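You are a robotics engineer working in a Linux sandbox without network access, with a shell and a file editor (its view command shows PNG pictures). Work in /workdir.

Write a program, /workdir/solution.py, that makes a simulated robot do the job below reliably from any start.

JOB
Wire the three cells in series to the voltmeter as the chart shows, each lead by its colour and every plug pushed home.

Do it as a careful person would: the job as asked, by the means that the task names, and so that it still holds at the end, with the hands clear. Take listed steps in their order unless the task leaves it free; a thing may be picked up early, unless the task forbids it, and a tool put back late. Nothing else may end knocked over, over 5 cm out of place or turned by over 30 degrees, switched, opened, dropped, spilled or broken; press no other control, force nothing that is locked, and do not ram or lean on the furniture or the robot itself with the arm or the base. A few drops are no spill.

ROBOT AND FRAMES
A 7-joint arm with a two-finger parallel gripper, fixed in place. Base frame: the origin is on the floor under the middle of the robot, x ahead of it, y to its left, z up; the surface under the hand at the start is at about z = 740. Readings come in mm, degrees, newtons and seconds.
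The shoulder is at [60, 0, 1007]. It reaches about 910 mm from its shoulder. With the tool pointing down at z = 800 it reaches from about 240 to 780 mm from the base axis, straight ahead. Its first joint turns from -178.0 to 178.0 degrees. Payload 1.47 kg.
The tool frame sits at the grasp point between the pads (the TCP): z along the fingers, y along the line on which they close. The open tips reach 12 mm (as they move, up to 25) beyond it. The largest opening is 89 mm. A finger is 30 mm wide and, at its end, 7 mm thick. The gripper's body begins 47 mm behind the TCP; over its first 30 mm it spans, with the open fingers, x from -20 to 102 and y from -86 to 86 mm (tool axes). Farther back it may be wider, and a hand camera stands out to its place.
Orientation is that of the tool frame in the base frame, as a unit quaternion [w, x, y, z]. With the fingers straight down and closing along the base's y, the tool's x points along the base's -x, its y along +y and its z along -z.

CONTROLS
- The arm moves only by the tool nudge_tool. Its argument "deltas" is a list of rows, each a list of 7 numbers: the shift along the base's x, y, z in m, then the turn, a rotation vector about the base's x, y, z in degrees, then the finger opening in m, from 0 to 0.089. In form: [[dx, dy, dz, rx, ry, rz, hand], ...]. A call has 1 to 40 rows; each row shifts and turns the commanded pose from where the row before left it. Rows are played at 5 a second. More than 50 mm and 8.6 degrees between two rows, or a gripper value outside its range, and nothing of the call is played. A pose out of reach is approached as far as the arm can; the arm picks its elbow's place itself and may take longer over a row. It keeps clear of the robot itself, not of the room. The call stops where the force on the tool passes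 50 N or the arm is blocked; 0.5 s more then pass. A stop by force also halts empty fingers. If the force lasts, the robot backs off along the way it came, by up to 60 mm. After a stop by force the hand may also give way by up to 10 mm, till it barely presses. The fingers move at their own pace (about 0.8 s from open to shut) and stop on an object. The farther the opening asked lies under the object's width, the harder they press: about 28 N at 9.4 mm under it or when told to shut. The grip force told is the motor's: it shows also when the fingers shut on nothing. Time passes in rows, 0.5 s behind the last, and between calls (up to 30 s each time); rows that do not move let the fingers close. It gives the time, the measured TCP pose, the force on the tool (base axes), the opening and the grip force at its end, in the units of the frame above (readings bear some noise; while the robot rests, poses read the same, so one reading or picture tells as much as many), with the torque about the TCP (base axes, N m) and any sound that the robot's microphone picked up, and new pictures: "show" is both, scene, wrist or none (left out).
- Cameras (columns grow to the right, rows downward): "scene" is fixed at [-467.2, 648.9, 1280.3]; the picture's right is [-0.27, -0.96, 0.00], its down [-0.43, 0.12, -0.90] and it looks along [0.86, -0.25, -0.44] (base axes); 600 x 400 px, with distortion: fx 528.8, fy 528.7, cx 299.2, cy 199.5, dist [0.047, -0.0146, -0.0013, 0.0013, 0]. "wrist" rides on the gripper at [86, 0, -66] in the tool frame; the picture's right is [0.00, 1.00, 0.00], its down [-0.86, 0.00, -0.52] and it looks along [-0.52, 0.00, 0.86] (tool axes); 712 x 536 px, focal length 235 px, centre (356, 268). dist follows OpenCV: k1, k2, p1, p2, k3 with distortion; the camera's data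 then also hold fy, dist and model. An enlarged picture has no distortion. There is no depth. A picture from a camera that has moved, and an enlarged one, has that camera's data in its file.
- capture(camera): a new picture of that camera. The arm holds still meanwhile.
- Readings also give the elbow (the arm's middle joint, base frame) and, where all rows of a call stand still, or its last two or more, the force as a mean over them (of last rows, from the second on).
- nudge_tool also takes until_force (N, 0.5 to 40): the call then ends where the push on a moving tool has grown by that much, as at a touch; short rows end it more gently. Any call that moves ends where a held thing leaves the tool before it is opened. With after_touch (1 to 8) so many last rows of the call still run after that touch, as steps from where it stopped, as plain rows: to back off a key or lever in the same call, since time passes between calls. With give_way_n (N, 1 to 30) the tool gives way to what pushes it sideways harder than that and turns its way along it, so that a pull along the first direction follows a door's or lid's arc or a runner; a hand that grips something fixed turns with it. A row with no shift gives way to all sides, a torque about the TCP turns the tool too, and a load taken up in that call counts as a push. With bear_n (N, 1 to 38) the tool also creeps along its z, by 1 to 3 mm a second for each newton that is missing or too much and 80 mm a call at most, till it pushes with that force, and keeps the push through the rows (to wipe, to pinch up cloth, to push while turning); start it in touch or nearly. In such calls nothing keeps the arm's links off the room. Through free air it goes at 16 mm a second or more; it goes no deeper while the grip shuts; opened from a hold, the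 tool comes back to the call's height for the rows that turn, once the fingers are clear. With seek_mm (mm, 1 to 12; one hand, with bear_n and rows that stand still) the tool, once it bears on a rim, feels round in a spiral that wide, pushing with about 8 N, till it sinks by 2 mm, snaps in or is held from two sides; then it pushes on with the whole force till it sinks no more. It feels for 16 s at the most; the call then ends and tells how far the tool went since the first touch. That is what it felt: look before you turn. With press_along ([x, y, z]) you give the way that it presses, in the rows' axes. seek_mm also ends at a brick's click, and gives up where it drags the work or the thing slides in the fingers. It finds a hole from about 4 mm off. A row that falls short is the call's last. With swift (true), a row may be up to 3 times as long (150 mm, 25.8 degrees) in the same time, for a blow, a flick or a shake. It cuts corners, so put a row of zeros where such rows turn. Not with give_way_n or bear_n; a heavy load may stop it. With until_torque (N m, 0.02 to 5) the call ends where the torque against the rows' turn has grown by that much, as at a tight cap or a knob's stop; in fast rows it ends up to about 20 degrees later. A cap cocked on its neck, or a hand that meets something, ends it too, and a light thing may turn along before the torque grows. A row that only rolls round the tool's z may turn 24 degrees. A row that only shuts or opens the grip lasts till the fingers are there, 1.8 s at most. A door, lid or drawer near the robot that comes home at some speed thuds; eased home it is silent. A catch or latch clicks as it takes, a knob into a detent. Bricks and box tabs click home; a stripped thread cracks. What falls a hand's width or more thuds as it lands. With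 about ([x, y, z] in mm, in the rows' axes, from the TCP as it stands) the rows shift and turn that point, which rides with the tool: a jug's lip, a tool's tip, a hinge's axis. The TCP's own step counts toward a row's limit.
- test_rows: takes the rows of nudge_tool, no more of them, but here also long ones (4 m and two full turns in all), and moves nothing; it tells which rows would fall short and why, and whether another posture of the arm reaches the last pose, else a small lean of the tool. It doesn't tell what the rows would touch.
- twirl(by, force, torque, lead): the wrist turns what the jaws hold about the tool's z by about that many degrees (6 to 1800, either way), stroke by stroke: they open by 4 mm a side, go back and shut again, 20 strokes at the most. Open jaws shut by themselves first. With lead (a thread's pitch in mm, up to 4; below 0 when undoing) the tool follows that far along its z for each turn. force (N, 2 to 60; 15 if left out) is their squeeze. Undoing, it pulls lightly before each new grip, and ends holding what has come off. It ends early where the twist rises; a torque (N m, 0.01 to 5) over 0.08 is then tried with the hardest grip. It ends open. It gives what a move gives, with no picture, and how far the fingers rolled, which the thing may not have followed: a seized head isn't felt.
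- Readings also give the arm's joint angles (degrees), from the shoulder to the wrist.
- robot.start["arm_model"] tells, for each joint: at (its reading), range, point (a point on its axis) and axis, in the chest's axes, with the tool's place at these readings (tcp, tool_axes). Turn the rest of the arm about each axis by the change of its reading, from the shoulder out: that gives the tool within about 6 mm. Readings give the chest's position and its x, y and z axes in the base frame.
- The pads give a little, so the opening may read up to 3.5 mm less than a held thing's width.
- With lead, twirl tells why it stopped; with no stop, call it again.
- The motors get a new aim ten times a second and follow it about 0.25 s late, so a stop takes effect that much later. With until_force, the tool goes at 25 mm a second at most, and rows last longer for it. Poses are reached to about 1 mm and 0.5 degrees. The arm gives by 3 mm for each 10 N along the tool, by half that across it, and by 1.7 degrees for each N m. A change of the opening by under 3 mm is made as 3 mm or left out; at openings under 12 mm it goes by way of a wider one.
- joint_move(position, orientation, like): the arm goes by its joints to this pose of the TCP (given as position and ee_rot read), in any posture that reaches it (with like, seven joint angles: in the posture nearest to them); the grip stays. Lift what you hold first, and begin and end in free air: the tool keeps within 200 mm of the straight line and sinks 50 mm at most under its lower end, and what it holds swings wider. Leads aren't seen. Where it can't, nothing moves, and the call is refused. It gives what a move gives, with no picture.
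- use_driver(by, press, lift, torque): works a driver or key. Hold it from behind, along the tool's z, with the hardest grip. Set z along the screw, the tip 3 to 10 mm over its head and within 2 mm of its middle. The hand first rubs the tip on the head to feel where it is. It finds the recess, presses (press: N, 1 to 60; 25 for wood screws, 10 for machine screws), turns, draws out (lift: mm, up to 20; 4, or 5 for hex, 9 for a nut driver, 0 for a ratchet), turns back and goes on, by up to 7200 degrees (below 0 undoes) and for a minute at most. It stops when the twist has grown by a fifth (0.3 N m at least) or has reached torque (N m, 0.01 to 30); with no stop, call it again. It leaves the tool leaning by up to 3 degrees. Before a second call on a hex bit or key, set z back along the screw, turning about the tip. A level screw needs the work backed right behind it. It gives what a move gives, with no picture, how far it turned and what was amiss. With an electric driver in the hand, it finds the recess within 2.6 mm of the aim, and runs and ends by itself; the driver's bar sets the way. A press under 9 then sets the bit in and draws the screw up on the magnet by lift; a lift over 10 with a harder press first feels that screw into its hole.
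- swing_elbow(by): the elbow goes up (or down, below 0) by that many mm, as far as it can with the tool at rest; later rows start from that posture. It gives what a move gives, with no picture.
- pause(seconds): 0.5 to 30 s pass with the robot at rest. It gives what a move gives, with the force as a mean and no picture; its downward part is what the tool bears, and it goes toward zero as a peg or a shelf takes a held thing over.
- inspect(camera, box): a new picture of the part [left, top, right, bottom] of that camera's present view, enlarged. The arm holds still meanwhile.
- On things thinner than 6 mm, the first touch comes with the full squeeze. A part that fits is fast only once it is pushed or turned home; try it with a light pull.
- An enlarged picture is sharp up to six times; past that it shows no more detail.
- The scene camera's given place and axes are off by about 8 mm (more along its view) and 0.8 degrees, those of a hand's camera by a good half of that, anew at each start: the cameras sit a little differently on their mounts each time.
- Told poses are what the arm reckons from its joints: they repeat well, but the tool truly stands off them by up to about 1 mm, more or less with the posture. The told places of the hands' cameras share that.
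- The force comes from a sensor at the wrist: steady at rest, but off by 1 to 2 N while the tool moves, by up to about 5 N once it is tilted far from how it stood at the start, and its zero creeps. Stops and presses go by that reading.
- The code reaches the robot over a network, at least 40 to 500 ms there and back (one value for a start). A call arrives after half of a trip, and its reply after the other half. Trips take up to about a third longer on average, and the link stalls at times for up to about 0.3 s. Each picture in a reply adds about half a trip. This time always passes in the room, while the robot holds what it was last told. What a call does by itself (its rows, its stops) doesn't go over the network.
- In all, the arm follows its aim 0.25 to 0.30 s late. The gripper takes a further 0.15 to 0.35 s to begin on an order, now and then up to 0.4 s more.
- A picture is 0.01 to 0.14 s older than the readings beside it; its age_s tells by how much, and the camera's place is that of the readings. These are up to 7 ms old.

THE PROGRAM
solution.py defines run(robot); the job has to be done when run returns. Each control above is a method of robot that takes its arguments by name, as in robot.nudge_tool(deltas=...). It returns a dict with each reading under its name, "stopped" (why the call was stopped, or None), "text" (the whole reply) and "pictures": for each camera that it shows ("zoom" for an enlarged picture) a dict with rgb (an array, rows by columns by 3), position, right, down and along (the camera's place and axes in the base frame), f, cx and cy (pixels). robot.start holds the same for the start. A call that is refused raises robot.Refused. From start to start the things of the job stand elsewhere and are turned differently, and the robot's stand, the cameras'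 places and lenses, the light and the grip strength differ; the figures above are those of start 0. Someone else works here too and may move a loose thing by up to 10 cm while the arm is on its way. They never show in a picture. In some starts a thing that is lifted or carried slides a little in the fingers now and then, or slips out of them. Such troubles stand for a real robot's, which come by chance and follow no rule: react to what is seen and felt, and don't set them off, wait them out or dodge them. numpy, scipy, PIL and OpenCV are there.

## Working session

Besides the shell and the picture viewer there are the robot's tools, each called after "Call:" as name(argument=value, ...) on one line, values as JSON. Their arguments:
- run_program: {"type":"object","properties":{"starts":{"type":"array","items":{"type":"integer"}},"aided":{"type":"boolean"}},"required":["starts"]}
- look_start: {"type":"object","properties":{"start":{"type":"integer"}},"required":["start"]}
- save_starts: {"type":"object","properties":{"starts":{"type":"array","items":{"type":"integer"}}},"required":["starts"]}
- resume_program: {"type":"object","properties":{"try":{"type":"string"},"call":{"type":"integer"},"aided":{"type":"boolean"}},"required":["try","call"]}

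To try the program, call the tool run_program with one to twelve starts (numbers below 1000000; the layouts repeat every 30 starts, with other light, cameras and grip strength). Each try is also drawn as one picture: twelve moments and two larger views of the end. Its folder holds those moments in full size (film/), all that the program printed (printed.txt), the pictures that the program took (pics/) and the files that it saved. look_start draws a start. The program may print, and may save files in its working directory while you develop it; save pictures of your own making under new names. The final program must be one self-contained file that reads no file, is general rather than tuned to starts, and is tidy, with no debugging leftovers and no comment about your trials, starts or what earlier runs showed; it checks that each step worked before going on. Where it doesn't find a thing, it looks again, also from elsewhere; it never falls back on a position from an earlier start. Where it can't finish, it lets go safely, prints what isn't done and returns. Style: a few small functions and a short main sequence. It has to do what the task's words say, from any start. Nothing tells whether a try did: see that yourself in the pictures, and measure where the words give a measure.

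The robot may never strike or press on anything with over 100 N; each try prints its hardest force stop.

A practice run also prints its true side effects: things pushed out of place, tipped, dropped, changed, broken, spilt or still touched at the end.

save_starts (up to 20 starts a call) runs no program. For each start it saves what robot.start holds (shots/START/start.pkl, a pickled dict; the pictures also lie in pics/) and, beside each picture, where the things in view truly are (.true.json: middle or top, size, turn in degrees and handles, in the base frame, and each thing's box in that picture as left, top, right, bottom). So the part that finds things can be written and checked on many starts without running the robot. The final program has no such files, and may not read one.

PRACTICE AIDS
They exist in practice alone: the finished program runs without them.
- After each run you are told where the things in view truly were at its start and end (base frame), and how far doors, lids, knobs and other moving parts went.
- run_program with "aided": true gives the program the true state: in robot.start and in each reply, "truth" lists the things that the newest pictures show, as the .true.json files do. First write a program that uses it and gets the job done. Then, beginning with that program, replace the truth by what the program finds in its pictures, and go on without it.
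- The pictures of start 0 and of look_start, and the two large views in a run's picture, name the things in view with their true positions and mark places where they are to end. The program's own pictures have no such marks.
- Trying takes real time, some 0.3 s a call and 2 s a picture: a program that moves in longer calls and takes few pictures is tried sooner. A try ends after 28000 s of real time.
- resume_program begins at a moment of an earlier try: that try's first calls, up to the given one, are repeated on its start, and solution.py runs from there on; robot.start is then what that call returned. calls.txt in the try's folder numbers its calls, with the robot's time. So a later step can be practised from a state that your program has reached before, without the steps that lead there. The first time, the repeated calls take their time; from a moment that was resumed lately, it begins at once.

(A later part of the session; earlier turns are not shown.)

View /workdir/v/scene_0.png

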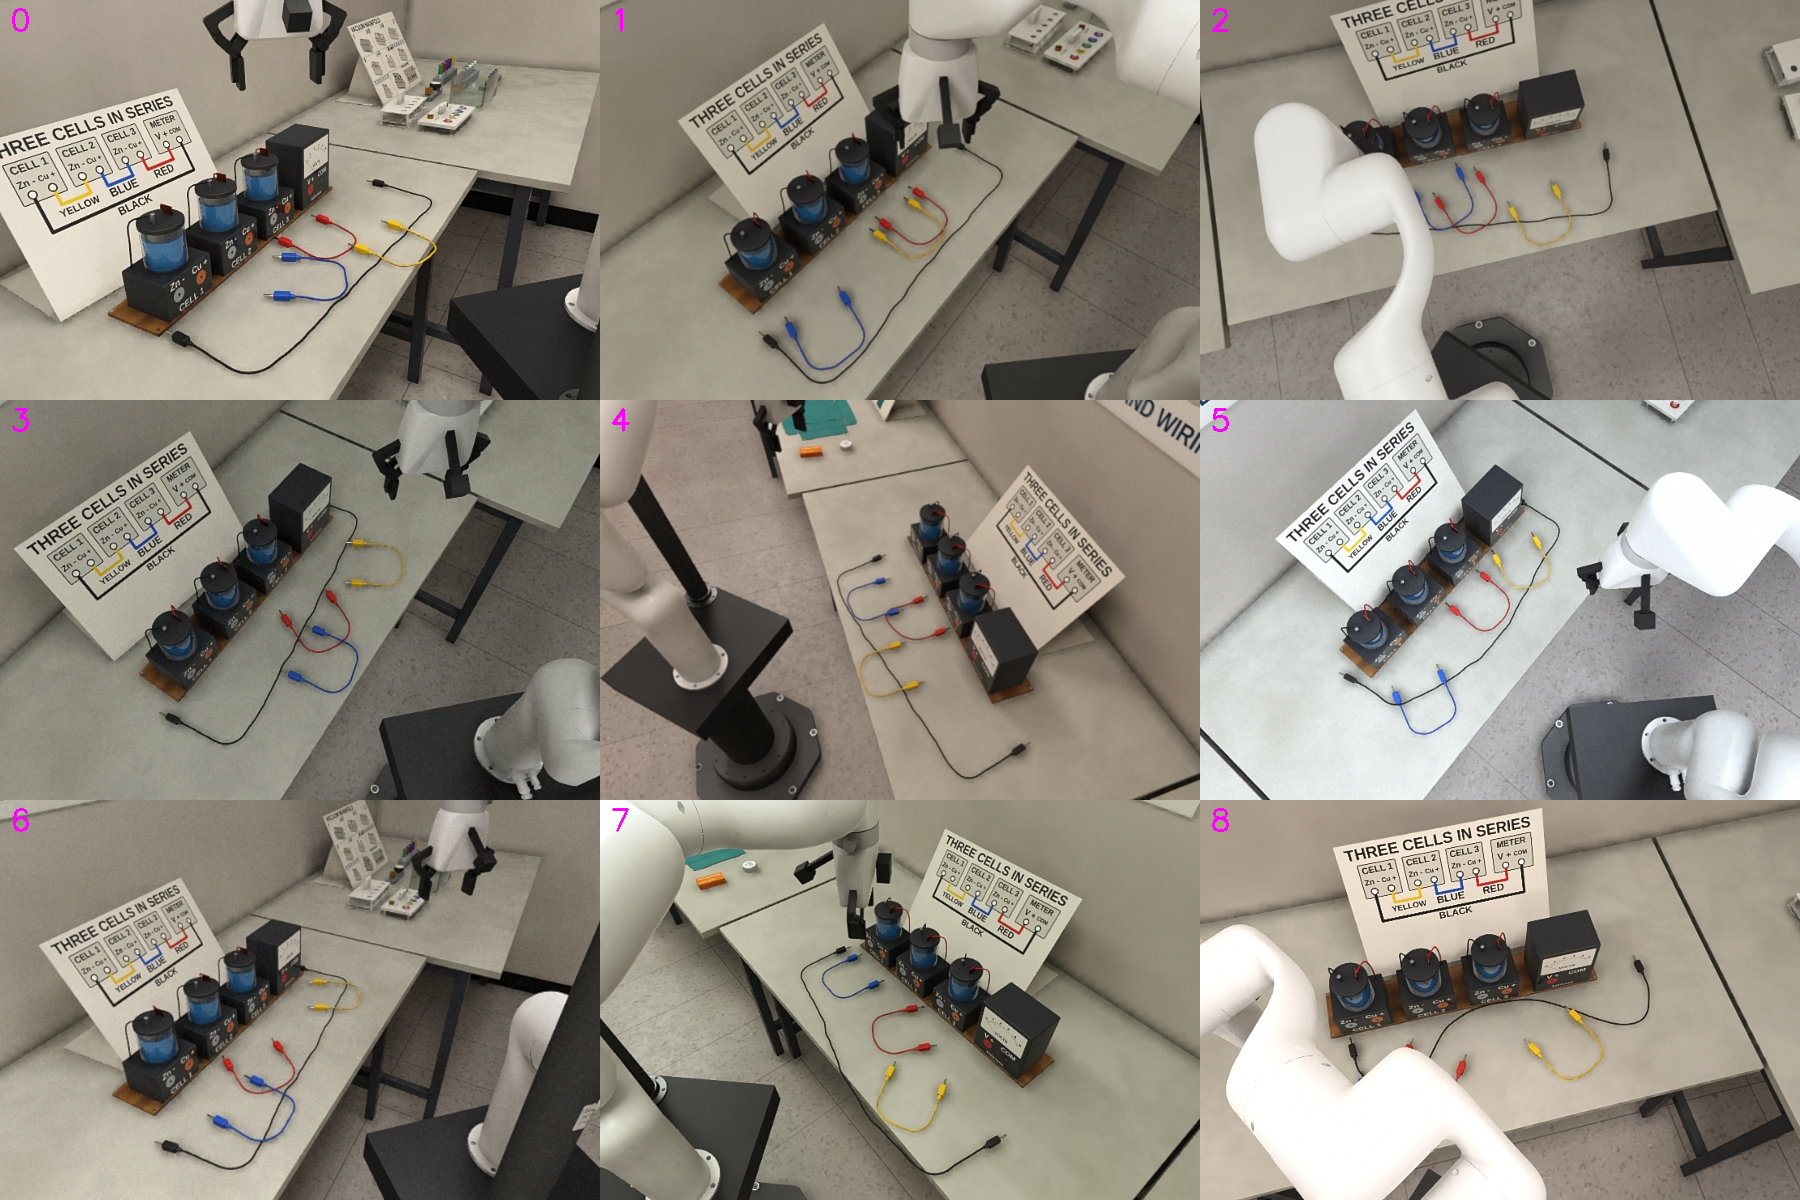

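View /workdir/v/wrist_0.png

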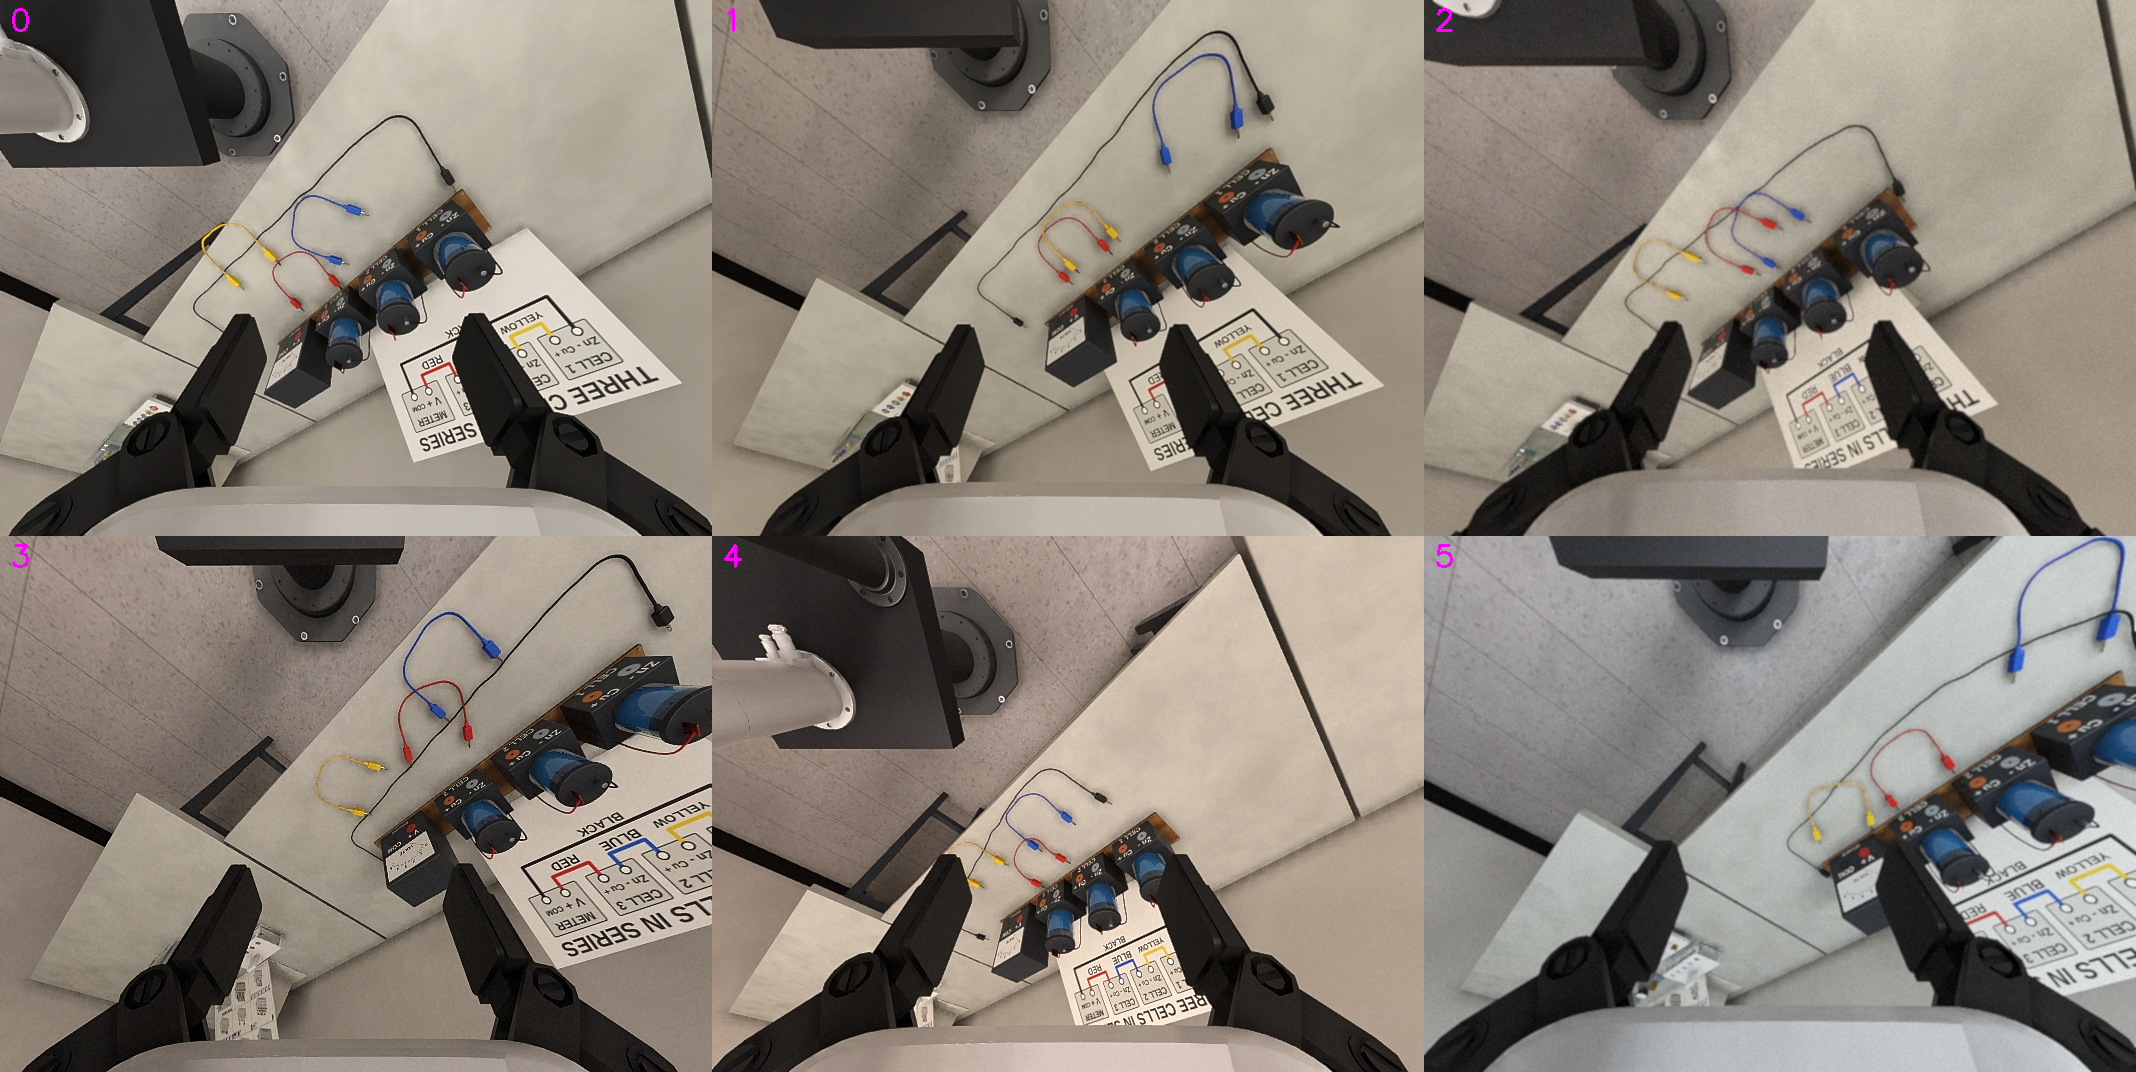

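View /workdir/v/scene_9.png

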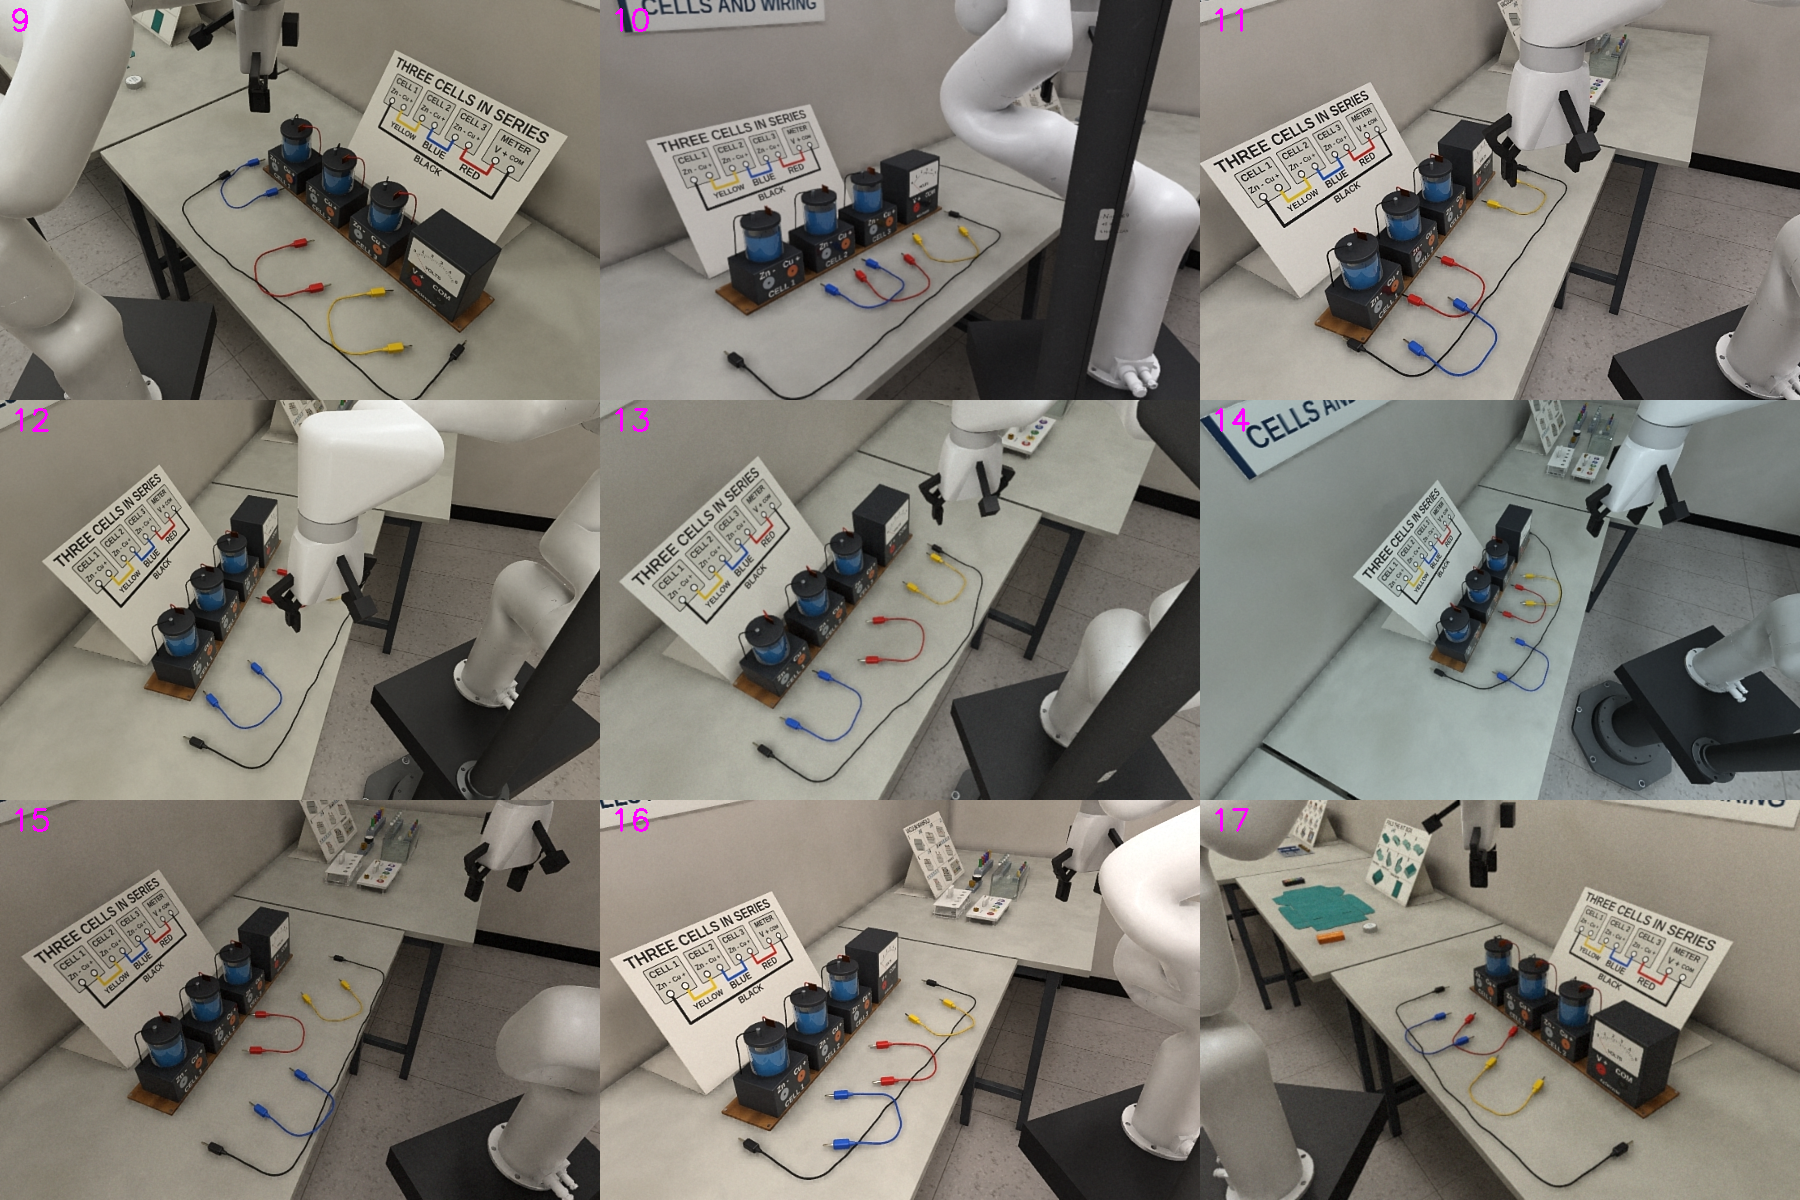

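View /workdir/v/scene_18.png

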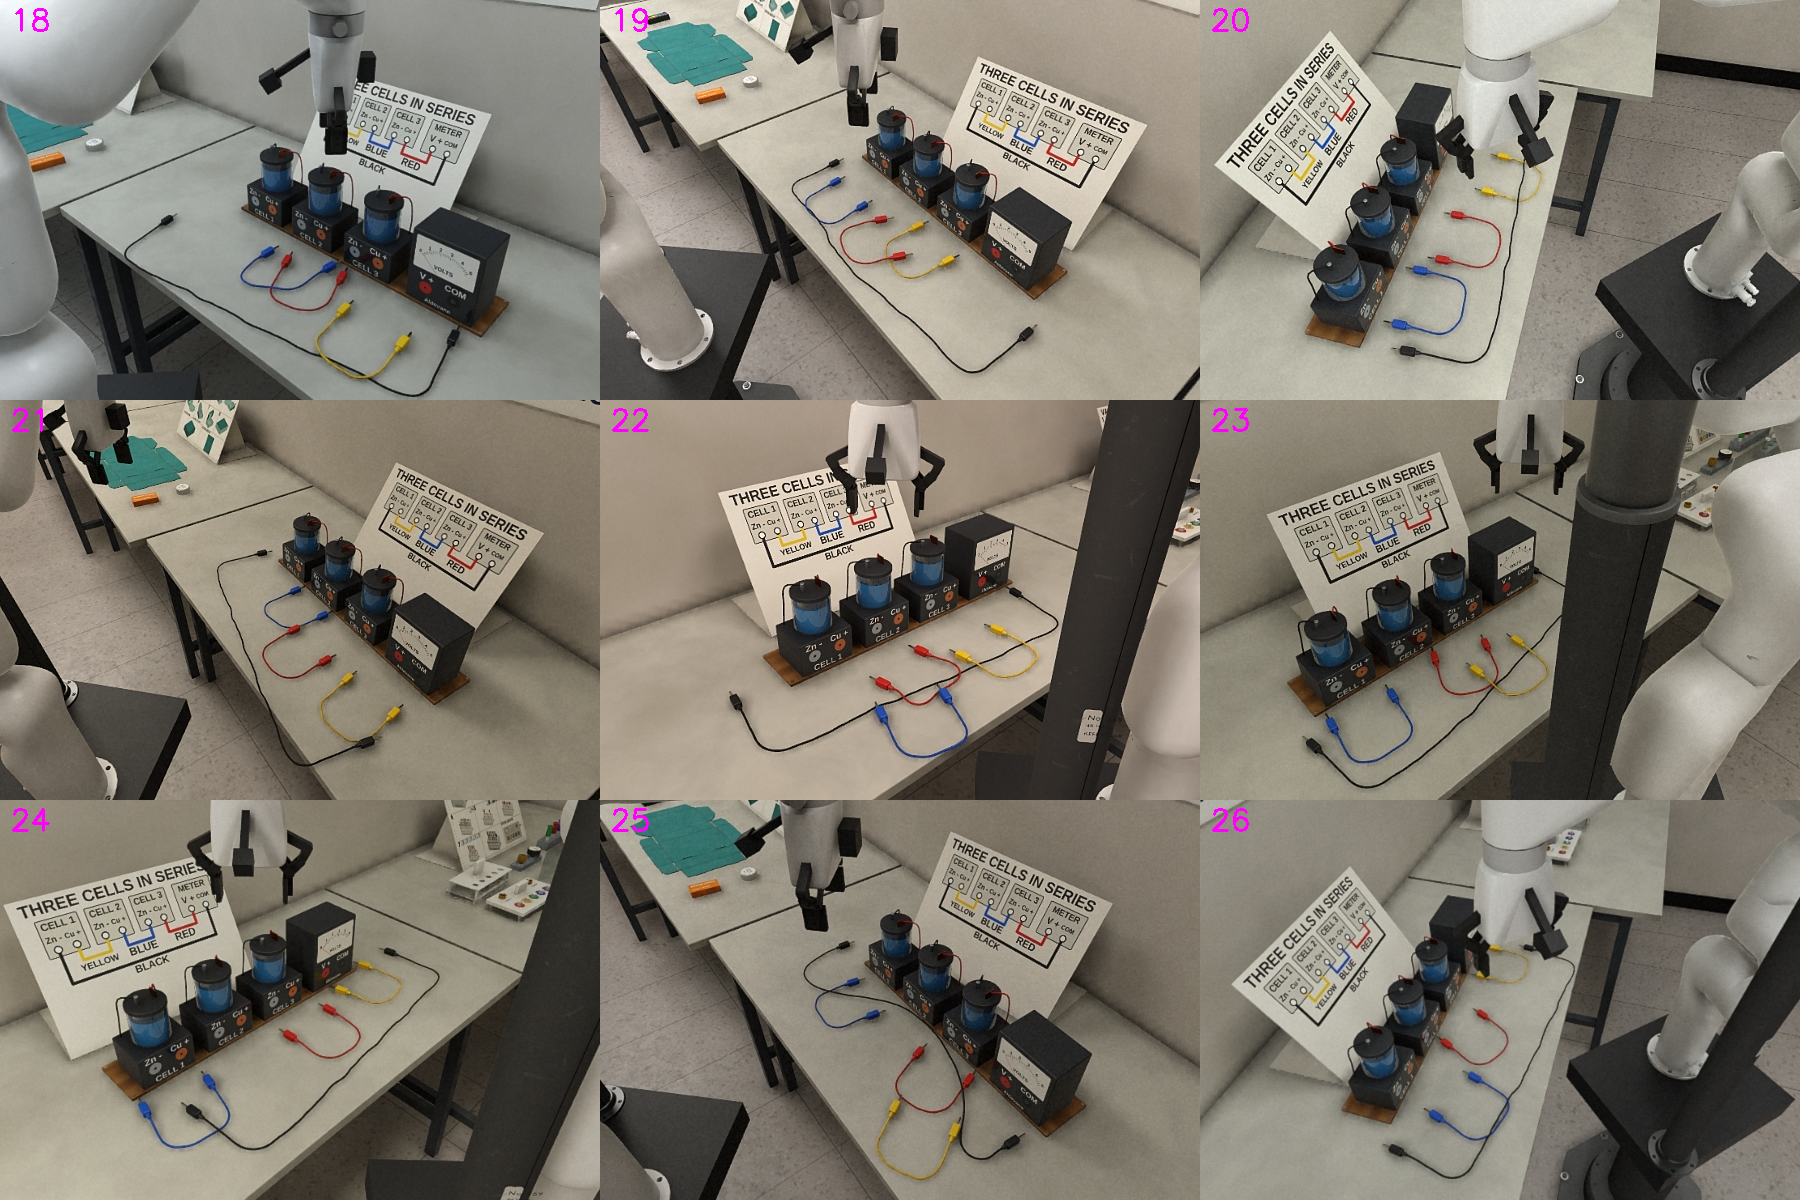

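```bash
cd /workdir; cat > lay.py <<'E'
import json,numpy as np
for s in range(30):
    T={}
    for cam in ('scene','wrist'):
        for t in json.load(open(f'shots/{s}/pics/000_{cam}.true.json'))['things']:
            T[(t['name'],tuple(t['centre']))]=t
    print(s,' | '.join(f"{t['name'][:3]} {t['centre'][0]:.0f},{t['centre'][1]:.0f},{t['centre'][2]:.0f} y{t['yaw']:.0f} t{t['tilt']}" for t in T.values() if 'plug' in t['name']), set(t['name'] for t in T.values() if 'plug' not in t['name'] and 'lead' not in t['name']))
E
python3 lay.py
```

```text
0 yel 346,304,747 y-55 t90 | yel 414,205,747 y-55 t90 | blu 245,488,747 y-20 t90 | blu 357,446,747 y-20 t90 | red 414,438,747 y-56 t90 | red 482,339,747 y-56 t90 | bla 188,657,747 y-50 t90 | bla 616,154,747 y-50 t90 set()
1 yel 472,388,747 y-46 t90 | yel 552,301,747 y-47 t90 | blu 273,575,747 y-65 t90 | blu 328,470,747 y-64 t90 | red 503,373,747 y-47 t90 | red 585,286,747 y-46 t90 | bla 253,615,747 y-44 t90 | bla 730,161,747 y-46 t90 set()
2 yel 495,228,747 y-31 t90 | yel 598,167,747 y-31 t90 | blu 401,452,747 y-32 t90 | blu 510,393,747 y-33 t90 | red 418,395,748 y-25 t87 | red 527,345,747 y-26 t90 | bla 353,636,747 y-54 t90 | bla 745,106,747 y-53 t90 set()
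3 yel 488,189,747 y-16 t90 | yel 604,157,747 y-16 t90 | blu 286,375,747 y-37 t90 | blu 382,303,747 y-37 t89 | red 424,367,747 y-69 t90 | red 466,254,747 y-70 t90 | bla 244,631,747 y-36 t90 set()
4 yel 465,268,747 y-43 t90 | yel 553,186,747 y-43 t90 | blu 328,446,747 y-45 t90 | blu 413,361,747 y-46 t90 | red 456,432,747 y-37 t90 | red 552,360,747 y-37 t90 | bla 274,523,747 y-31 t90 | bla 822,154,747 y-34 t90 set()
5 yel 564,355,747 y-71 t90 | yel 607,243,747 y-69 t90 | blu 229,625,747 y-68 t90 | blu 270,516,747 y-69 t90 | red 432,477,747 y-45 t90 | red 517,392,747 y-45 t90 | bla 282,739,747 y-32 t90 | bla 734,278,747 y-39 t90 set()
6 yel 557,174,747 y-19 t90 | yel 673,140,747 y-17 t90 | blu 262,467,747 y-48 t90 | blu 346,381,747 y-48 t89 | red 413,427,747 y-76 t90 | red 442,310,747 y-76 t90 | bla 231,559,747 y-36 t90 | bla 760,164,747 y-37 t90 set()
7 yel 411,274,747 y-17 t90 | yel 526,240,747 y-15 t90 | blu 268,629,747 y-53 t90 | blu 341,534,747 y-53 t90 | red 448,460,747 y-72 t90 | red 486,346,747 y-72 t90 | bla 231,658,747 y-52 t90 | bla 633,135,747 y-56 t90 set()
8 yel 479,165,747 y-18 t90 | yel 593,127,747 y-18 t90 | blu 230,427,747 y-58 t90 | blu 293,325,747 y-58 t89 | red 340,388,747 y-77 t90 | red 367,271,747 y-77 t90 | bla 281,490,747 y-41 t90 | bla 780,59,747 y-41 t90 set()
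9 yel 486,266,747 y-77 t90 | yel 513,149,747 y-77 t90 | blu 185,635,747 y-60 t90 | blu 244,531,747 y-60 t90 | red 324,379,747 y-70 t90 | red 364,266,747 y-70 t90 | bla 119,583,747 y-41 t90 | bla 620,153,747 y-41 t90 set()
10 yel 462,278,747 y-75 t90 | yel 494,162,747 y-75 t90 | blu 271,469,747 y-42 t90 | blu 360,388,747 y-42 t90 | red 316,411,747 y-61 t90 | red 375,306,747 y-61 t90 | bla 92,608,747 y-41 t90 | bla 587,171,747 y-41 t90 set()
11 yel 640,257,747 y-48 t90 | yel 721,168,747 y-48 t90 | blu 305,535,747 y-59 t90 | blu 368,433,747 y-59 t90 | red 411,512,747 y-49 t90 | red 489,421,747 y-49 t90 | bla 352,633,747 y-51 t90 | bla 765,119,747 y-51 t90 set()
12 yel 510,210,747 y-56 t90 | blu 293,541,747 y-74 t90 | blu 326,425,747 y-74 t90 | red 515,312,747 y-46 t90 | red 598,226,747 y-46 t90 | bla 216,600,747 y-52 t90 set()
13 yel 481,215,747 y-54 t90 | yel 564,126,747 y-54 t90 | blu 199,547,747 y-41 t90 | blu 290,469,747 y-41 t90 | red 299,361,747 y-14 t90 | red 401,322,747 y-8 t90 | bla 158,604,747 y-47 t90 | bla 597,113,747 y-54 t90 set()
14 yel 453,374,747 y-26 t89 | yel 561,321,747 y-26 t90 | blu 261,555,747 y-50 t90 | blu 338,463,747 y-50 t90 | red 442,460,747 y-44 t90 | red 528,376,747 y-44 t90 | bla 339,714,747 y-48 t90 | bla 782,225,747 y-48 t90 set()
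15 yel 606,199,747 y-84 t90 | yel 619,79,747 y-84 t90 | blu 327,417,747 y-61 t90 | blu 379,310,747 y-61 t90 | red 481,380,747 y-23 t90 | red 592,332,747 y-23 t90 | bla 281,519,747 y-46 t90 | bla 737,43,747 y-46 t90 set()
16 yel 540,275,747 y-70 t90 | yel 574,163,747 y-68 t89 | blu 234,545,747 y-17 t90 | blu 350,514,747 y-17 t90 | red 353,415,747 y-15 t90 | red 469,384,747 y-14 t90 | bla 290,687,747 y-53 t90 | bla 686,159,747 y-53 t90 set()
17 yel 360,340,747 y-23 t90 | yel 466,285,747 y-21 t90 | blu 204,498,747 y-48 t90 | blu 283,408,747 y-47 t90 | red 277,500,747 y-18 t90 | red 392,463,747 y-18 t90 | bla 166,628,747 y-46 t90 | bla 619,148,747 y-47 t90 set()
18 yel 410,336,747 y-41 t90 | yel 496,254,747 y-41 t90 | blu 274,511,747 y-48 t90 | blu 396,456,747 y-52 t90 | red 310,481,747 y-23 t90 | red 416,425,747 y-27 t90 | bla 44,643,747 y-35 t90 | bla 583,262,747 y-35 t90 {'wiring chart'}
19 yel 489,332,747 y-52 t90 | yel 563,237,747 y-52 t90 | blu 265,469,747 y-42 t90 | blu 349,386,747 y-42 t90 | red 402,344,747 y-71 t90 | red 457,237,747 y-70 t90 | bla 245,543,747 y-43 t90 | bla 714,78,747 y-46 t90 set()
20 yel 482,302,747 y-49 t90 | yel 561,212,747 y-49 t89 | blu 281,609,747 y-43 t90 | blu 368,527,747 y-43 t90 | red 368,477,747 y-43 t90 | red 457,396,747 y-43 t90 | bla 226,617,747 y-40 t90 | bla 731,191,747 y-40 t90 set()
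21 yel 487,329,747 y-34 t90 | yel 586,261,747 y-34 t90 | blu 321,598,747 y-44 t90 | blu 407,514,747 y-44 t90 | red 347,453,747 y-43 t90 | red 434,371,747 y-43 t90 | bla 190,747,747 y-58 t90 | bla 539,187,747 y-58 t90 set()
22 yel 396,244,747 y-36 t90 | yel 493,173,747 y-37 t89 | blu 224,376,747 y-62 t90 | blu 282,272,747 y-61 t90 | red 300,385,747 y-31 t90 | red 402,324,747 y-31 t90 | bla 227,628,747 y-50 t90 | bla 650,122,747 y-50 t90 {'wiring chart'}
23 yel 365,292,747 y-43 t90 | yel 454,211,747 y-43 t90 | blu 224,544,747 y-53 t90 | blu 297,448,747 y-53 t90 | red 399,379,747 y-71 t90 | red 442,276,747 y-67 t90 | bla 180,565,747 y-37 t90 | bla 710,172,747 y-37 t90 set()
24 yel 612,237,747 y-30 t90 | yel 716,178,747 y-30 t90 | blu 257,590,747 y-56 t90 | blu 325,491,747 y-56 t90 | red 453,349,747 y-43 t90 | red 541,267,747 y-43 t90 | bla 253,507,747 y-37 t90 | bla 778,108,747 y-37 t90 {'wiring chart'}
25 yel 457,248,747 y-16 t90 | yel 573,216,747 y-16 t90 | blu 304,576,747 y-56 t90 | blu 372,477,747 y-56 t90 | red 486,386,747 y-27 t90 | red 593,331,747 y-27 t90 | bla 250,712,747 y-50 t90 | bla 677,208,747 y-50 t90 set()
26 yel 501,267,747 y-45 t90 | yel 587,182,747 y-45 t90 | blu 180,532,747 y-62 t90 | blu 224,425,747 y-61 t90 | red 338,440,747 y-70 t90 | red 380,327,747 y-70 t90 | bla 150,626,747 y-52 t90 | bla 543,96,747 y-53 t90 set()
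27 yel 470,248,747 y-56 t90 | yel 538,149,747 y-56 t90 | blu 169,511,747 y-64 t90 | blu 221,403,747 y-64 t90 | red 303,409,747 y-80 t90 | red 323,290,747 y-80 t90 | bla 152,752,747 y-54 t90 | bla 536,215,747 y-54 t90 set()
28 yel 489,196,747 y-38 t89 | yel 584,121,747 y-38 t89 | blu 242,423,747 y-42 t90 | blu 331,344,747 y-42 t90 | red 484,291,747 y-34 t90 | red 583,224,747 y-34 t90 | bla 145,594,747 y-40 t90 | bla 653,173,747 y-40 t90 set()
29 yel 440,296,747 y-45 t90 | yel 525,211,747 y-45 t90 | blu 175,574,747 y-45 t90 | blu 260,489,747 y-45 t90 | red 284,392,747 y-50 t90 | red 364,311,747 y-47 t90 | bla 167,618,747 y-48 t90 | bla 612,130,747 y-48 t90 set()
```

```bash
cd /workdir; cat > solution.py <<'E'
import numpy as np, pickle
from scipy.spatial.transform import Rotation as Rot
def rot_of(r):
    w,x,y,z=r['ee_rot']; return Rot.from_quat([x,y,z,w]).as_matrix()
def tool(yaw,tilt):
    return (Rot.from_euler('z',yaw,degrees=True)*Rot.from_euler('y',180-tilt,degrees=True)).as_matrix()
class A:
    def __init__(s,robot): s.robot=robot; s.r=robot.start; s.log=[]
    def move(s,p,R,hand,**k):
        p0=np.array(s.r['position']);R0=rot_of(s.r)
        d=np.array(p)-p0; w=Rot.from_matrix(R@R0.T).as_rotvec(degrees=True)
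        n=int(max(1,np.ceil(np.linalg.norm(d)/35),np.ceil(np.linalg.norm(w)/7)))
        s.r=s.robot.nudge_tool(deltas=[[*(d/n/1000),*(w/n),hand/1000]]*n,**k)
        print(s.r['text'],'\n want',p,'\n')
        s.log.append(s.r)
        return s.r
def run(robot):
    a=A(robot)
    yaw=41
    f=np.array([np.cos(np.radians(yaw)),np.sin(np.radians(yaw)),0]); l=np.array([-f[1],f[0],0])
    c=np.array([420,480,0.])
    a.move(c-150*f+[0,0,1000],tool(yaw,0),89,show='both')
    a.move(c-150*f+[0,0,900],tool(yaw,20),89,show='wrist')
    for s in (200,70,-70,-200):
        a.move(c-90*f+s*l+[0,0,810],tool(yaw,30),89,show='both')
        a.log.append(robot.inspect(camera='wrist',box=[236,130,476,310]))
    a.move([245-30,488,800],tool(70,0),40,show='both')
    a.log.append(robot.inspect(camera='wrist',box=[236,180,476,360]))
    a.move([245-30,488,800],tool(70,0),14,show='both')
    a.move([245-30,488,800],tool(70,0),0,show='both')
    pickle.dump(a.log,open('log.pkl','wb'))
    print(a.log[-3].keys(), a.log[-3]['text'])
E
```

```text
(no output)
```

Call:
run_program(starts=[0], aided=true)

```text
start 0: the program ran to its end; ended at 19 s after 14 calls; force stops 0; side effects: none; picture: runs/004_start0/film.png
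truly, at the start (base frame, mm): yellow test lead middle [314.0, 209.0, 743.0]; yellow banana plug middle [346.0, 304.0, 747.0], turned -55.0 degrees; yellow banana plug middle [414.0, 205.0, 747.0], turned -55.0 degrees; blue test lead middle [273.0, 392.0, 743.0]; blue banana plug middle [245.0, 488.0, 747.0], turned -20.0 degrees; blue banana plug middle [357.0, 446.0, 747.0], turned -20.0 degrees; red test lead middle [381.0, 344.0, 743.0]; red banana plug middle [414.0, 438.0, 747.0], turned -56.0 degrees; red banana plug middle [482.0, 339.0, 747.0], turned -56.0 degrees; black test lead middle [300.0, 319.0, 742.0]; black banana plug middle [188.0, 657.0, 747.0], turned -50.0 degrees; black banana plug middle [616.0, 154.0, 747.0], turned -50.0 degrees
truly, at the end (base frame, mm): yellow test lead middle [314.0, 209.0, 743.0]; yellow banana plug middle [346.0, 304.0, 747.0], turned -55.0 degrees; yellow banana plug middle [414.0, 205.0, 747.0], turned -55.0 degrees; blue test lead middle [273.0, 392.0, 743.0]; blue banana plug middle [245.0, 488.0, 747.0], turned -20.0 degrees; blue banana plug middle [357.0, 446.0, 747.0], turned -20.0 degrees; red test lead middle [381.0, 344.0, 743.0]; red banana plug middle [414.0, 438.0, 747.0], turned -56.0 degrees; red banana plug middle [482.0, 339.0, 747.0], turned -56.0 degrees; black test lead middle [300.0, 319.0, 742.0]; black banana plug middle [188.0, 657.0, 747.0], turned -50.0 degrees; black banana plug middle [616.0, 154.0, 747.0], turned -50.0 degrees; wiring chart middle [489.0, 728.0, 873.0], turned -51.0 degrees
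 0.0], [0.0, 0.0, 1.0]] 
 want [306.15200575 473.78435801 810.        ] 

time: 10.1
position: [397.5, 368.7, 810.3]
ee_rot: [0.243, -0.338, 0.905, 0.09]
wrist_force: [0.3, -0.7, -0.4]
torque: [0.1, 0.05, 0.07]
opening: 88.9
grasp_force: 0.0
joint angles: [61.4, 15.5, -23.7, 137.6, -71.4, -6.9, -107.9]
elbow: [137.9, 99.1, 1276.0]
joints allow a turn about the tool's z of: [360.0, -80.0]
chest position: [0.1, -0.1, 1007.0]
chest axes: [[1.0, -0.0001, 0.0], [0.0001, 1.0, 0.0], [0.0, 0.0, 1.0]] 
 want [398.00026981 368.12501678 810.        ] 

time: 12.1
position: [483.0, 269.5, 809.7]
ee_rot: [0.244, -0.338, 0.905, 0.089]
wrist_force: [0.3, -0.7, -0.1]
torque: [0.1, 0.07, 0.08]
opening: 88.9
grasp_force: 0.1
joint angles: [2.8, 17.4, 17.3, 137.6, -69.2, -6.4, -132.4]
elbow: [194.9, 22.0, 1272.0]
joints allow a turn about the tool's z of: [360.0, -50.0]
chest position: [0.1, -0.2, 1007.0]
chest axes: [[1.0, -0.0001, 0.0], [0.0001, 1.0, 0.0], [0.0, 0.0, 1.0]] 
 want [483.28794358 270.01277135 810.        ] 

time: 15.3
position: [214.6, 488.8, 799.8]
ee_rot: [-0.001, -0.574, 0.819, 0.003]
wrist_force: [-0.1, -0.2, -0.7]
torque: [0.0, -0.02, 0.01]
opening: 39.5
grasp_force: 0.0
joint angles: [21.2, 36.1, 55.3, 116.1, -39.5, 48.7, -150.9]
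elbow: [228.1, 111.0, 1225.8]
joints allow a turn about the tool's z of: [360.0, -40.0]
chest position: [0.1, -0.0, 1007.0]
chest axes: [[1.0, 0.0001, 0.0], [-0.0001, 1.0, 0.0], [0.0, 0.0, 1.0]] 
 want [215, 488, 800] 

time: 17.1
position: [215.3, 487.6, 799.7]
ee_rot: [0.001, -0.574, 0.819, 0.0]
wrist_force: [0.2, 0.0, 0.0]
torque: [0.0, 0.02, 0.0]
opening: 13.5
grasp_force: 0.0
joint angles: [21.3, 35.7, 55.1, 116.3, -39.8, 48.7, -150.6]
elbow: [225.9, 110.9, 1227.1]
joints allow a turn about the tool's z of: [360.0, -40.0]
chest position: [0.1, -0.1, 1007.0]
chest axes: [[1.0, 0.0, 0.0], [0.0, 1.0, 0.0], [0.0, 0.0, 1.0]] 
 want [215, 488, 800] 

time: 18.7
position: [214.6, 488.5, 799.8]
ee_rot: [0.001, -0.574, 0.819, 0.0]
wrist_force: [-0.1, 0.0, -0.3]
torque: [0.0, -0.03, 0.0]
opening: 0.0
grasp_force: 22.8
joint angles: [21.6, 35.9, 55.1, 116.1, -39.8, 48.8, -150.5]
elbow: [226.0, 112.0, 1227.0]
joints allow a turn about the tool's z of: [360.0, -40.0]
chest position: [0.1, -0.1, 1007.0]
chest axes: [[1.0, 0.0, 0.0], [0.0, 1.0, 0.0], [0.0, 0.0, 1.0]] 
 want [215, 488, 800] 

dict_keys(['stopped', 'text', '2.97 times; it has an f, cx and cy of its own', 'truth', 'pictures']) 2.97 times; it has an f, cx and cy of its own
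```

```bash
cd /workdir; ls runs/004_start0 runs/004_start0/pics; cat runs/004_start0/calls.txt | cut -c1-200; head -60 runs/004_start0/printed.txt
```

```text
runs/004_start0:
calls.txt
film
film.png
log.pkl
pics
printed.txt
solution.py

runs/004_start0/pics:
000_scene.json
000_scene.png
000_wrist.json
000_wrist.png
001_scene.json
001_scene.png
001_wrist.json
001_wrist.png
002_wrist.json
002_wrist.png
003_scene.json
003_scene.png
003_wrist.json
003_wrist.png
004_zoom.json
004_zoom.png
005_scene.json
005_scene.png
005_wrist.json
005_wrist.png
006_zoom.json
006_zoom.png
007_scene.json
007_scene.png
007_wrist.json
007_wrist.png
008_zoom.json
008_zoom.png
009_scene.json
009_scene.png
009_wrist.json
009_wrist.png
010_zoom.json
010_zoom.png
011_scene.json
011_scene.png
011_wrist.json
011_wrist.png
012_zoom.json
012_zoom.png
013_scene.json
013_scene.png
013_wrist.json
013_wrist.png
014_scene.json
014_scene.png
014_wrist.json
014_wrist.png
1 2.1 s nudge_tool
2 3.5 s nudge_tool
3 5.9 s nudge_tool
4 6.2 s inspect
5 8.0 s nudge_tool
6 8.3 s inspect
7 10.1 s nudge_tool
8 10.4 s inspect
9 12.1 s nudge_tool
10 12.4 s inspect
11 15.3 s nudge_tool
12 15.6 s inspect
13 17.1 s nudge_tool
14 18.7 s nudge_tool
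time: 2.1
position: [306.8, 380.9, 1000.3]
ee_rot: [-0.003, -0.35, 0.937, -0.001]
wrist_force: [-0.4, 0.0, 0.0]
torque: [-0.01, -0.06, 0.01]
opening: 88.9
grasp_force: 0.1
joint angles: [64.8, -4.0, -7.5, 115.7, -0.4, 68.5, -163.6]
elbow: [79.9, 26.1, 1302.8]
joints allow a turn about the tool's z of: [340.0, -10.0]
chest position: [0.1, -0.1, 1007.0]
chest axes: [[1.0, 0.0, 0.0], [0.0, 1.0, 0.0], [0.0, 0.0, 1.0]] 
 want [ 306.79356297  381.59114565 1000.        ] 

time: 3.5
position: [306.7, 382.2, 900.3]
ee_rot: [0.166, -0.346, 0.922, 0.06]
wrist_force: [0.4, -0.2, 0.2]
torque: [0.02, 0.09, 0.04]
opening: 88.9
grasp_force: 0.0
joint angles: [62.1, -8.0, -3.9, 144.5, -15.7, 24.8, -149.9]
elbow: [68.0, 8.1, 1304.0]
joints allow a turn about the tool's z of: [360.0, -30.0]
chest position: [0.1, -0.1, 1007.0]
chest axes: [[1.0, 0.0, 0.0], [0.0, 1.0, 0.0], [0.0, 0.0, 1.0]] 
 want [306.79356297 381.59114565 900.        ] 

time: 5.9
position: [220.6, 571.7, 808.8]
ee_rot: [0.241, -0.336, 0.906, 0.091]
wrist_force: [0.1, -0.8, 0.1]
torque: [0.1, 0.05, 0.07]
opening: 88.9
grasp_force: 0.1
joint angles: [79.9, 26.2, -4.9, 117.3, -52.3, 18.3, -97.1]
elbow: [95.1, 172.8, 1247.0]
joints allow a turn about the tool's z of: [350.0, -80.0]
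chest position: [0.1, -0.1, 1007.0]
chest axes: [[1.0, 0.0001, 0.0], [-0.0001, 1.0, 0.0], [0.0, 0.0, 1.0]] 
 want [220.86433198 571.89660344 810.        ] 

time: 8.0
position: [306.7, 473.5, 811.0]
ee_rot: [0.242, -0.34, 0.904, 0.091]
wrist_force: [0.6, -1.1, -0.2]
torque: [0.15, 0.09, 0.11]
opening: 88.9
grasp_force: 0.1
joint angles: [70.9, 17.8, -12.3, 131.2, -63.3, 6.2, -99.4]
elbow: [116.0, 127.1, 1270.1]
joints allow a turn about the tool's z of: [360.0, -80.0]
chest position: [0.1, -0.1, 1007.0]
chest axes: [[1.0, -0.0001, 0.0], [0.0001, 1.0, 0.0], [0.0, 0.0, 1.0]] 
 want [306.15200575 473.78435801 810.        ] 

time: 10.1
position: [397.5, 368.7, 810.3]
ee_rot: [0.243, -0.338, 0.905, 0.09]
wrist_force: [0.3, -0.7, -0.4]
```

View /workdir/runs/004_start0/film.png

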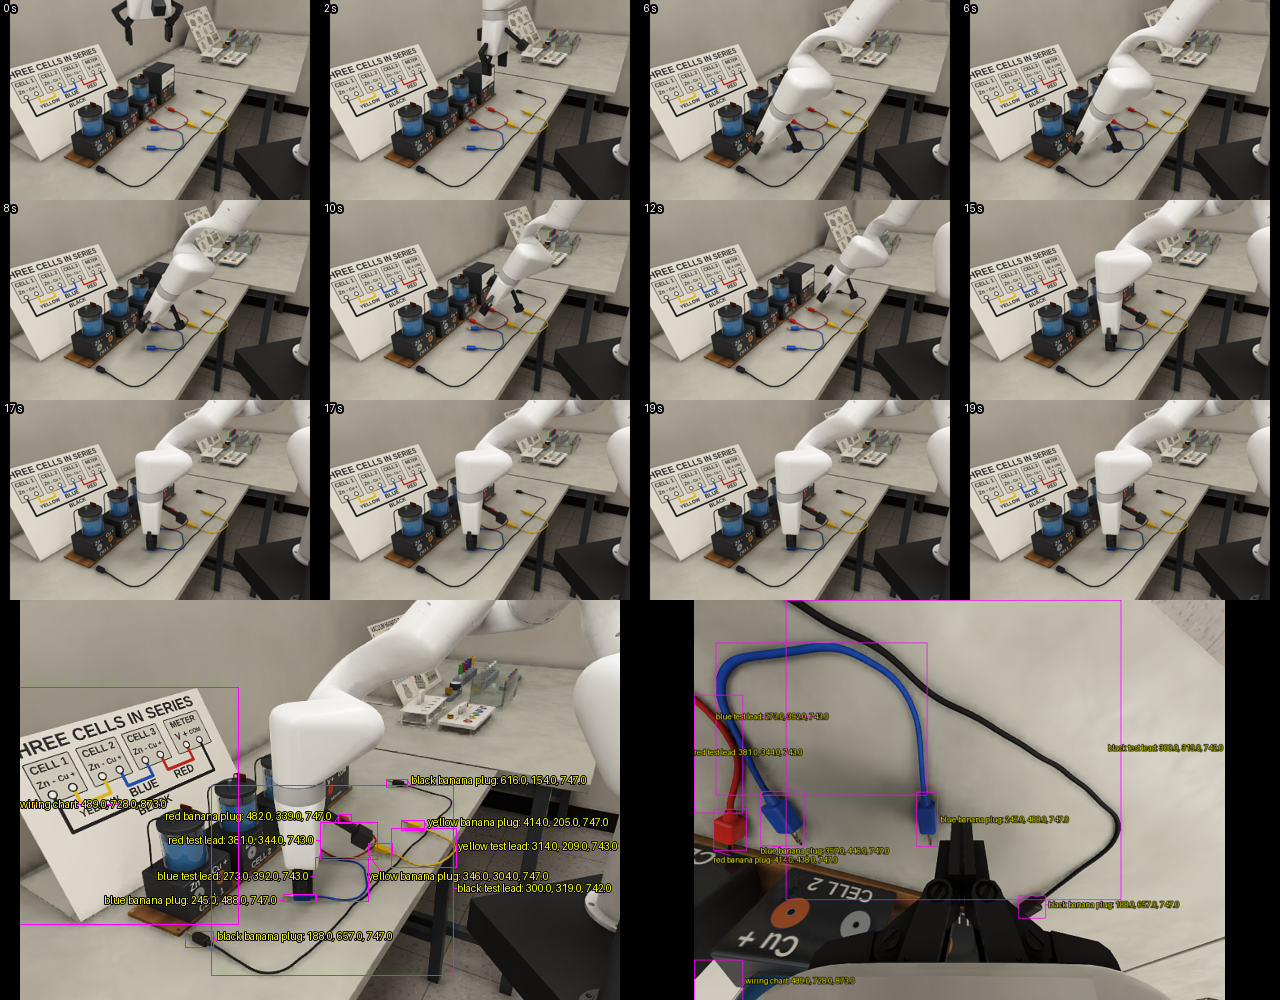

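```bash
cd /workdir; cat > mont.py <<'E'
import sys,numpy as np
from PIL import Image
# usage: mont.py out cols [-r] [-s scale] files...
a=sys.argv[1:]; out=a.pop(0); cols=int(a.pop(0)); rot=False; sc=1
while a[0].startswith('-'):
    o=a.pop(0)
    if o=='-r': rot=True
    if o=='-s': sc=float(a.pop(0))
ims=[Image.open(f).convert('RGB') for f in a]
if rot: ims=[i.rotate(180) if ('wrist' in f or 'zoom' in f) else i for i,f in zip(ims,a)]
ims=[i.resize((int(i.width*sc),int(i.height*sc)),Image.LANCZOS) for i in ims]
w=max(i.width for i in ims);h=max(i.height for i in ims)
M=Image.new('RGB',(w*cols,h*((len(ims)+cols-1)//cols)))
from PIL import ImageDraw
for k,i in enumerate(ims):
    ImageDraw.Draw(i).text((3,3),a[k].split('/')[-1],fill=(255,0,255))
    M.paste(i,(k%cols*w,k//cols*h))
M.save(out)
E
P=runs/004_start0/pics; python3 mont.py v/a.png 2 -r $P/001_wrist.png $P/002_wrist.png $P/003_wrist.png $P/004_zoom.png $P/007_wrist.png $P/008_zoom.png;  python3 mont.py v/b.png 2 -r $P/009_wrist.png $P/010_zoom.png $P/011_wrist.png $P/012_zoom.png $P/013_wrist.png $P/013_scene.png; cat $P/012_zoom.json
```

```text
{"position": [185.5, 408.0, 866.7], "right": [-0.9404, 0.34, 0.0069], "down": [0.2942, 0.8034, 0.5178], "along": [0.1705, 0.489, -0.8555], "f": 696.0, "cx": 356.0, "cy": 262.1, "age_s": 0.022}
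```

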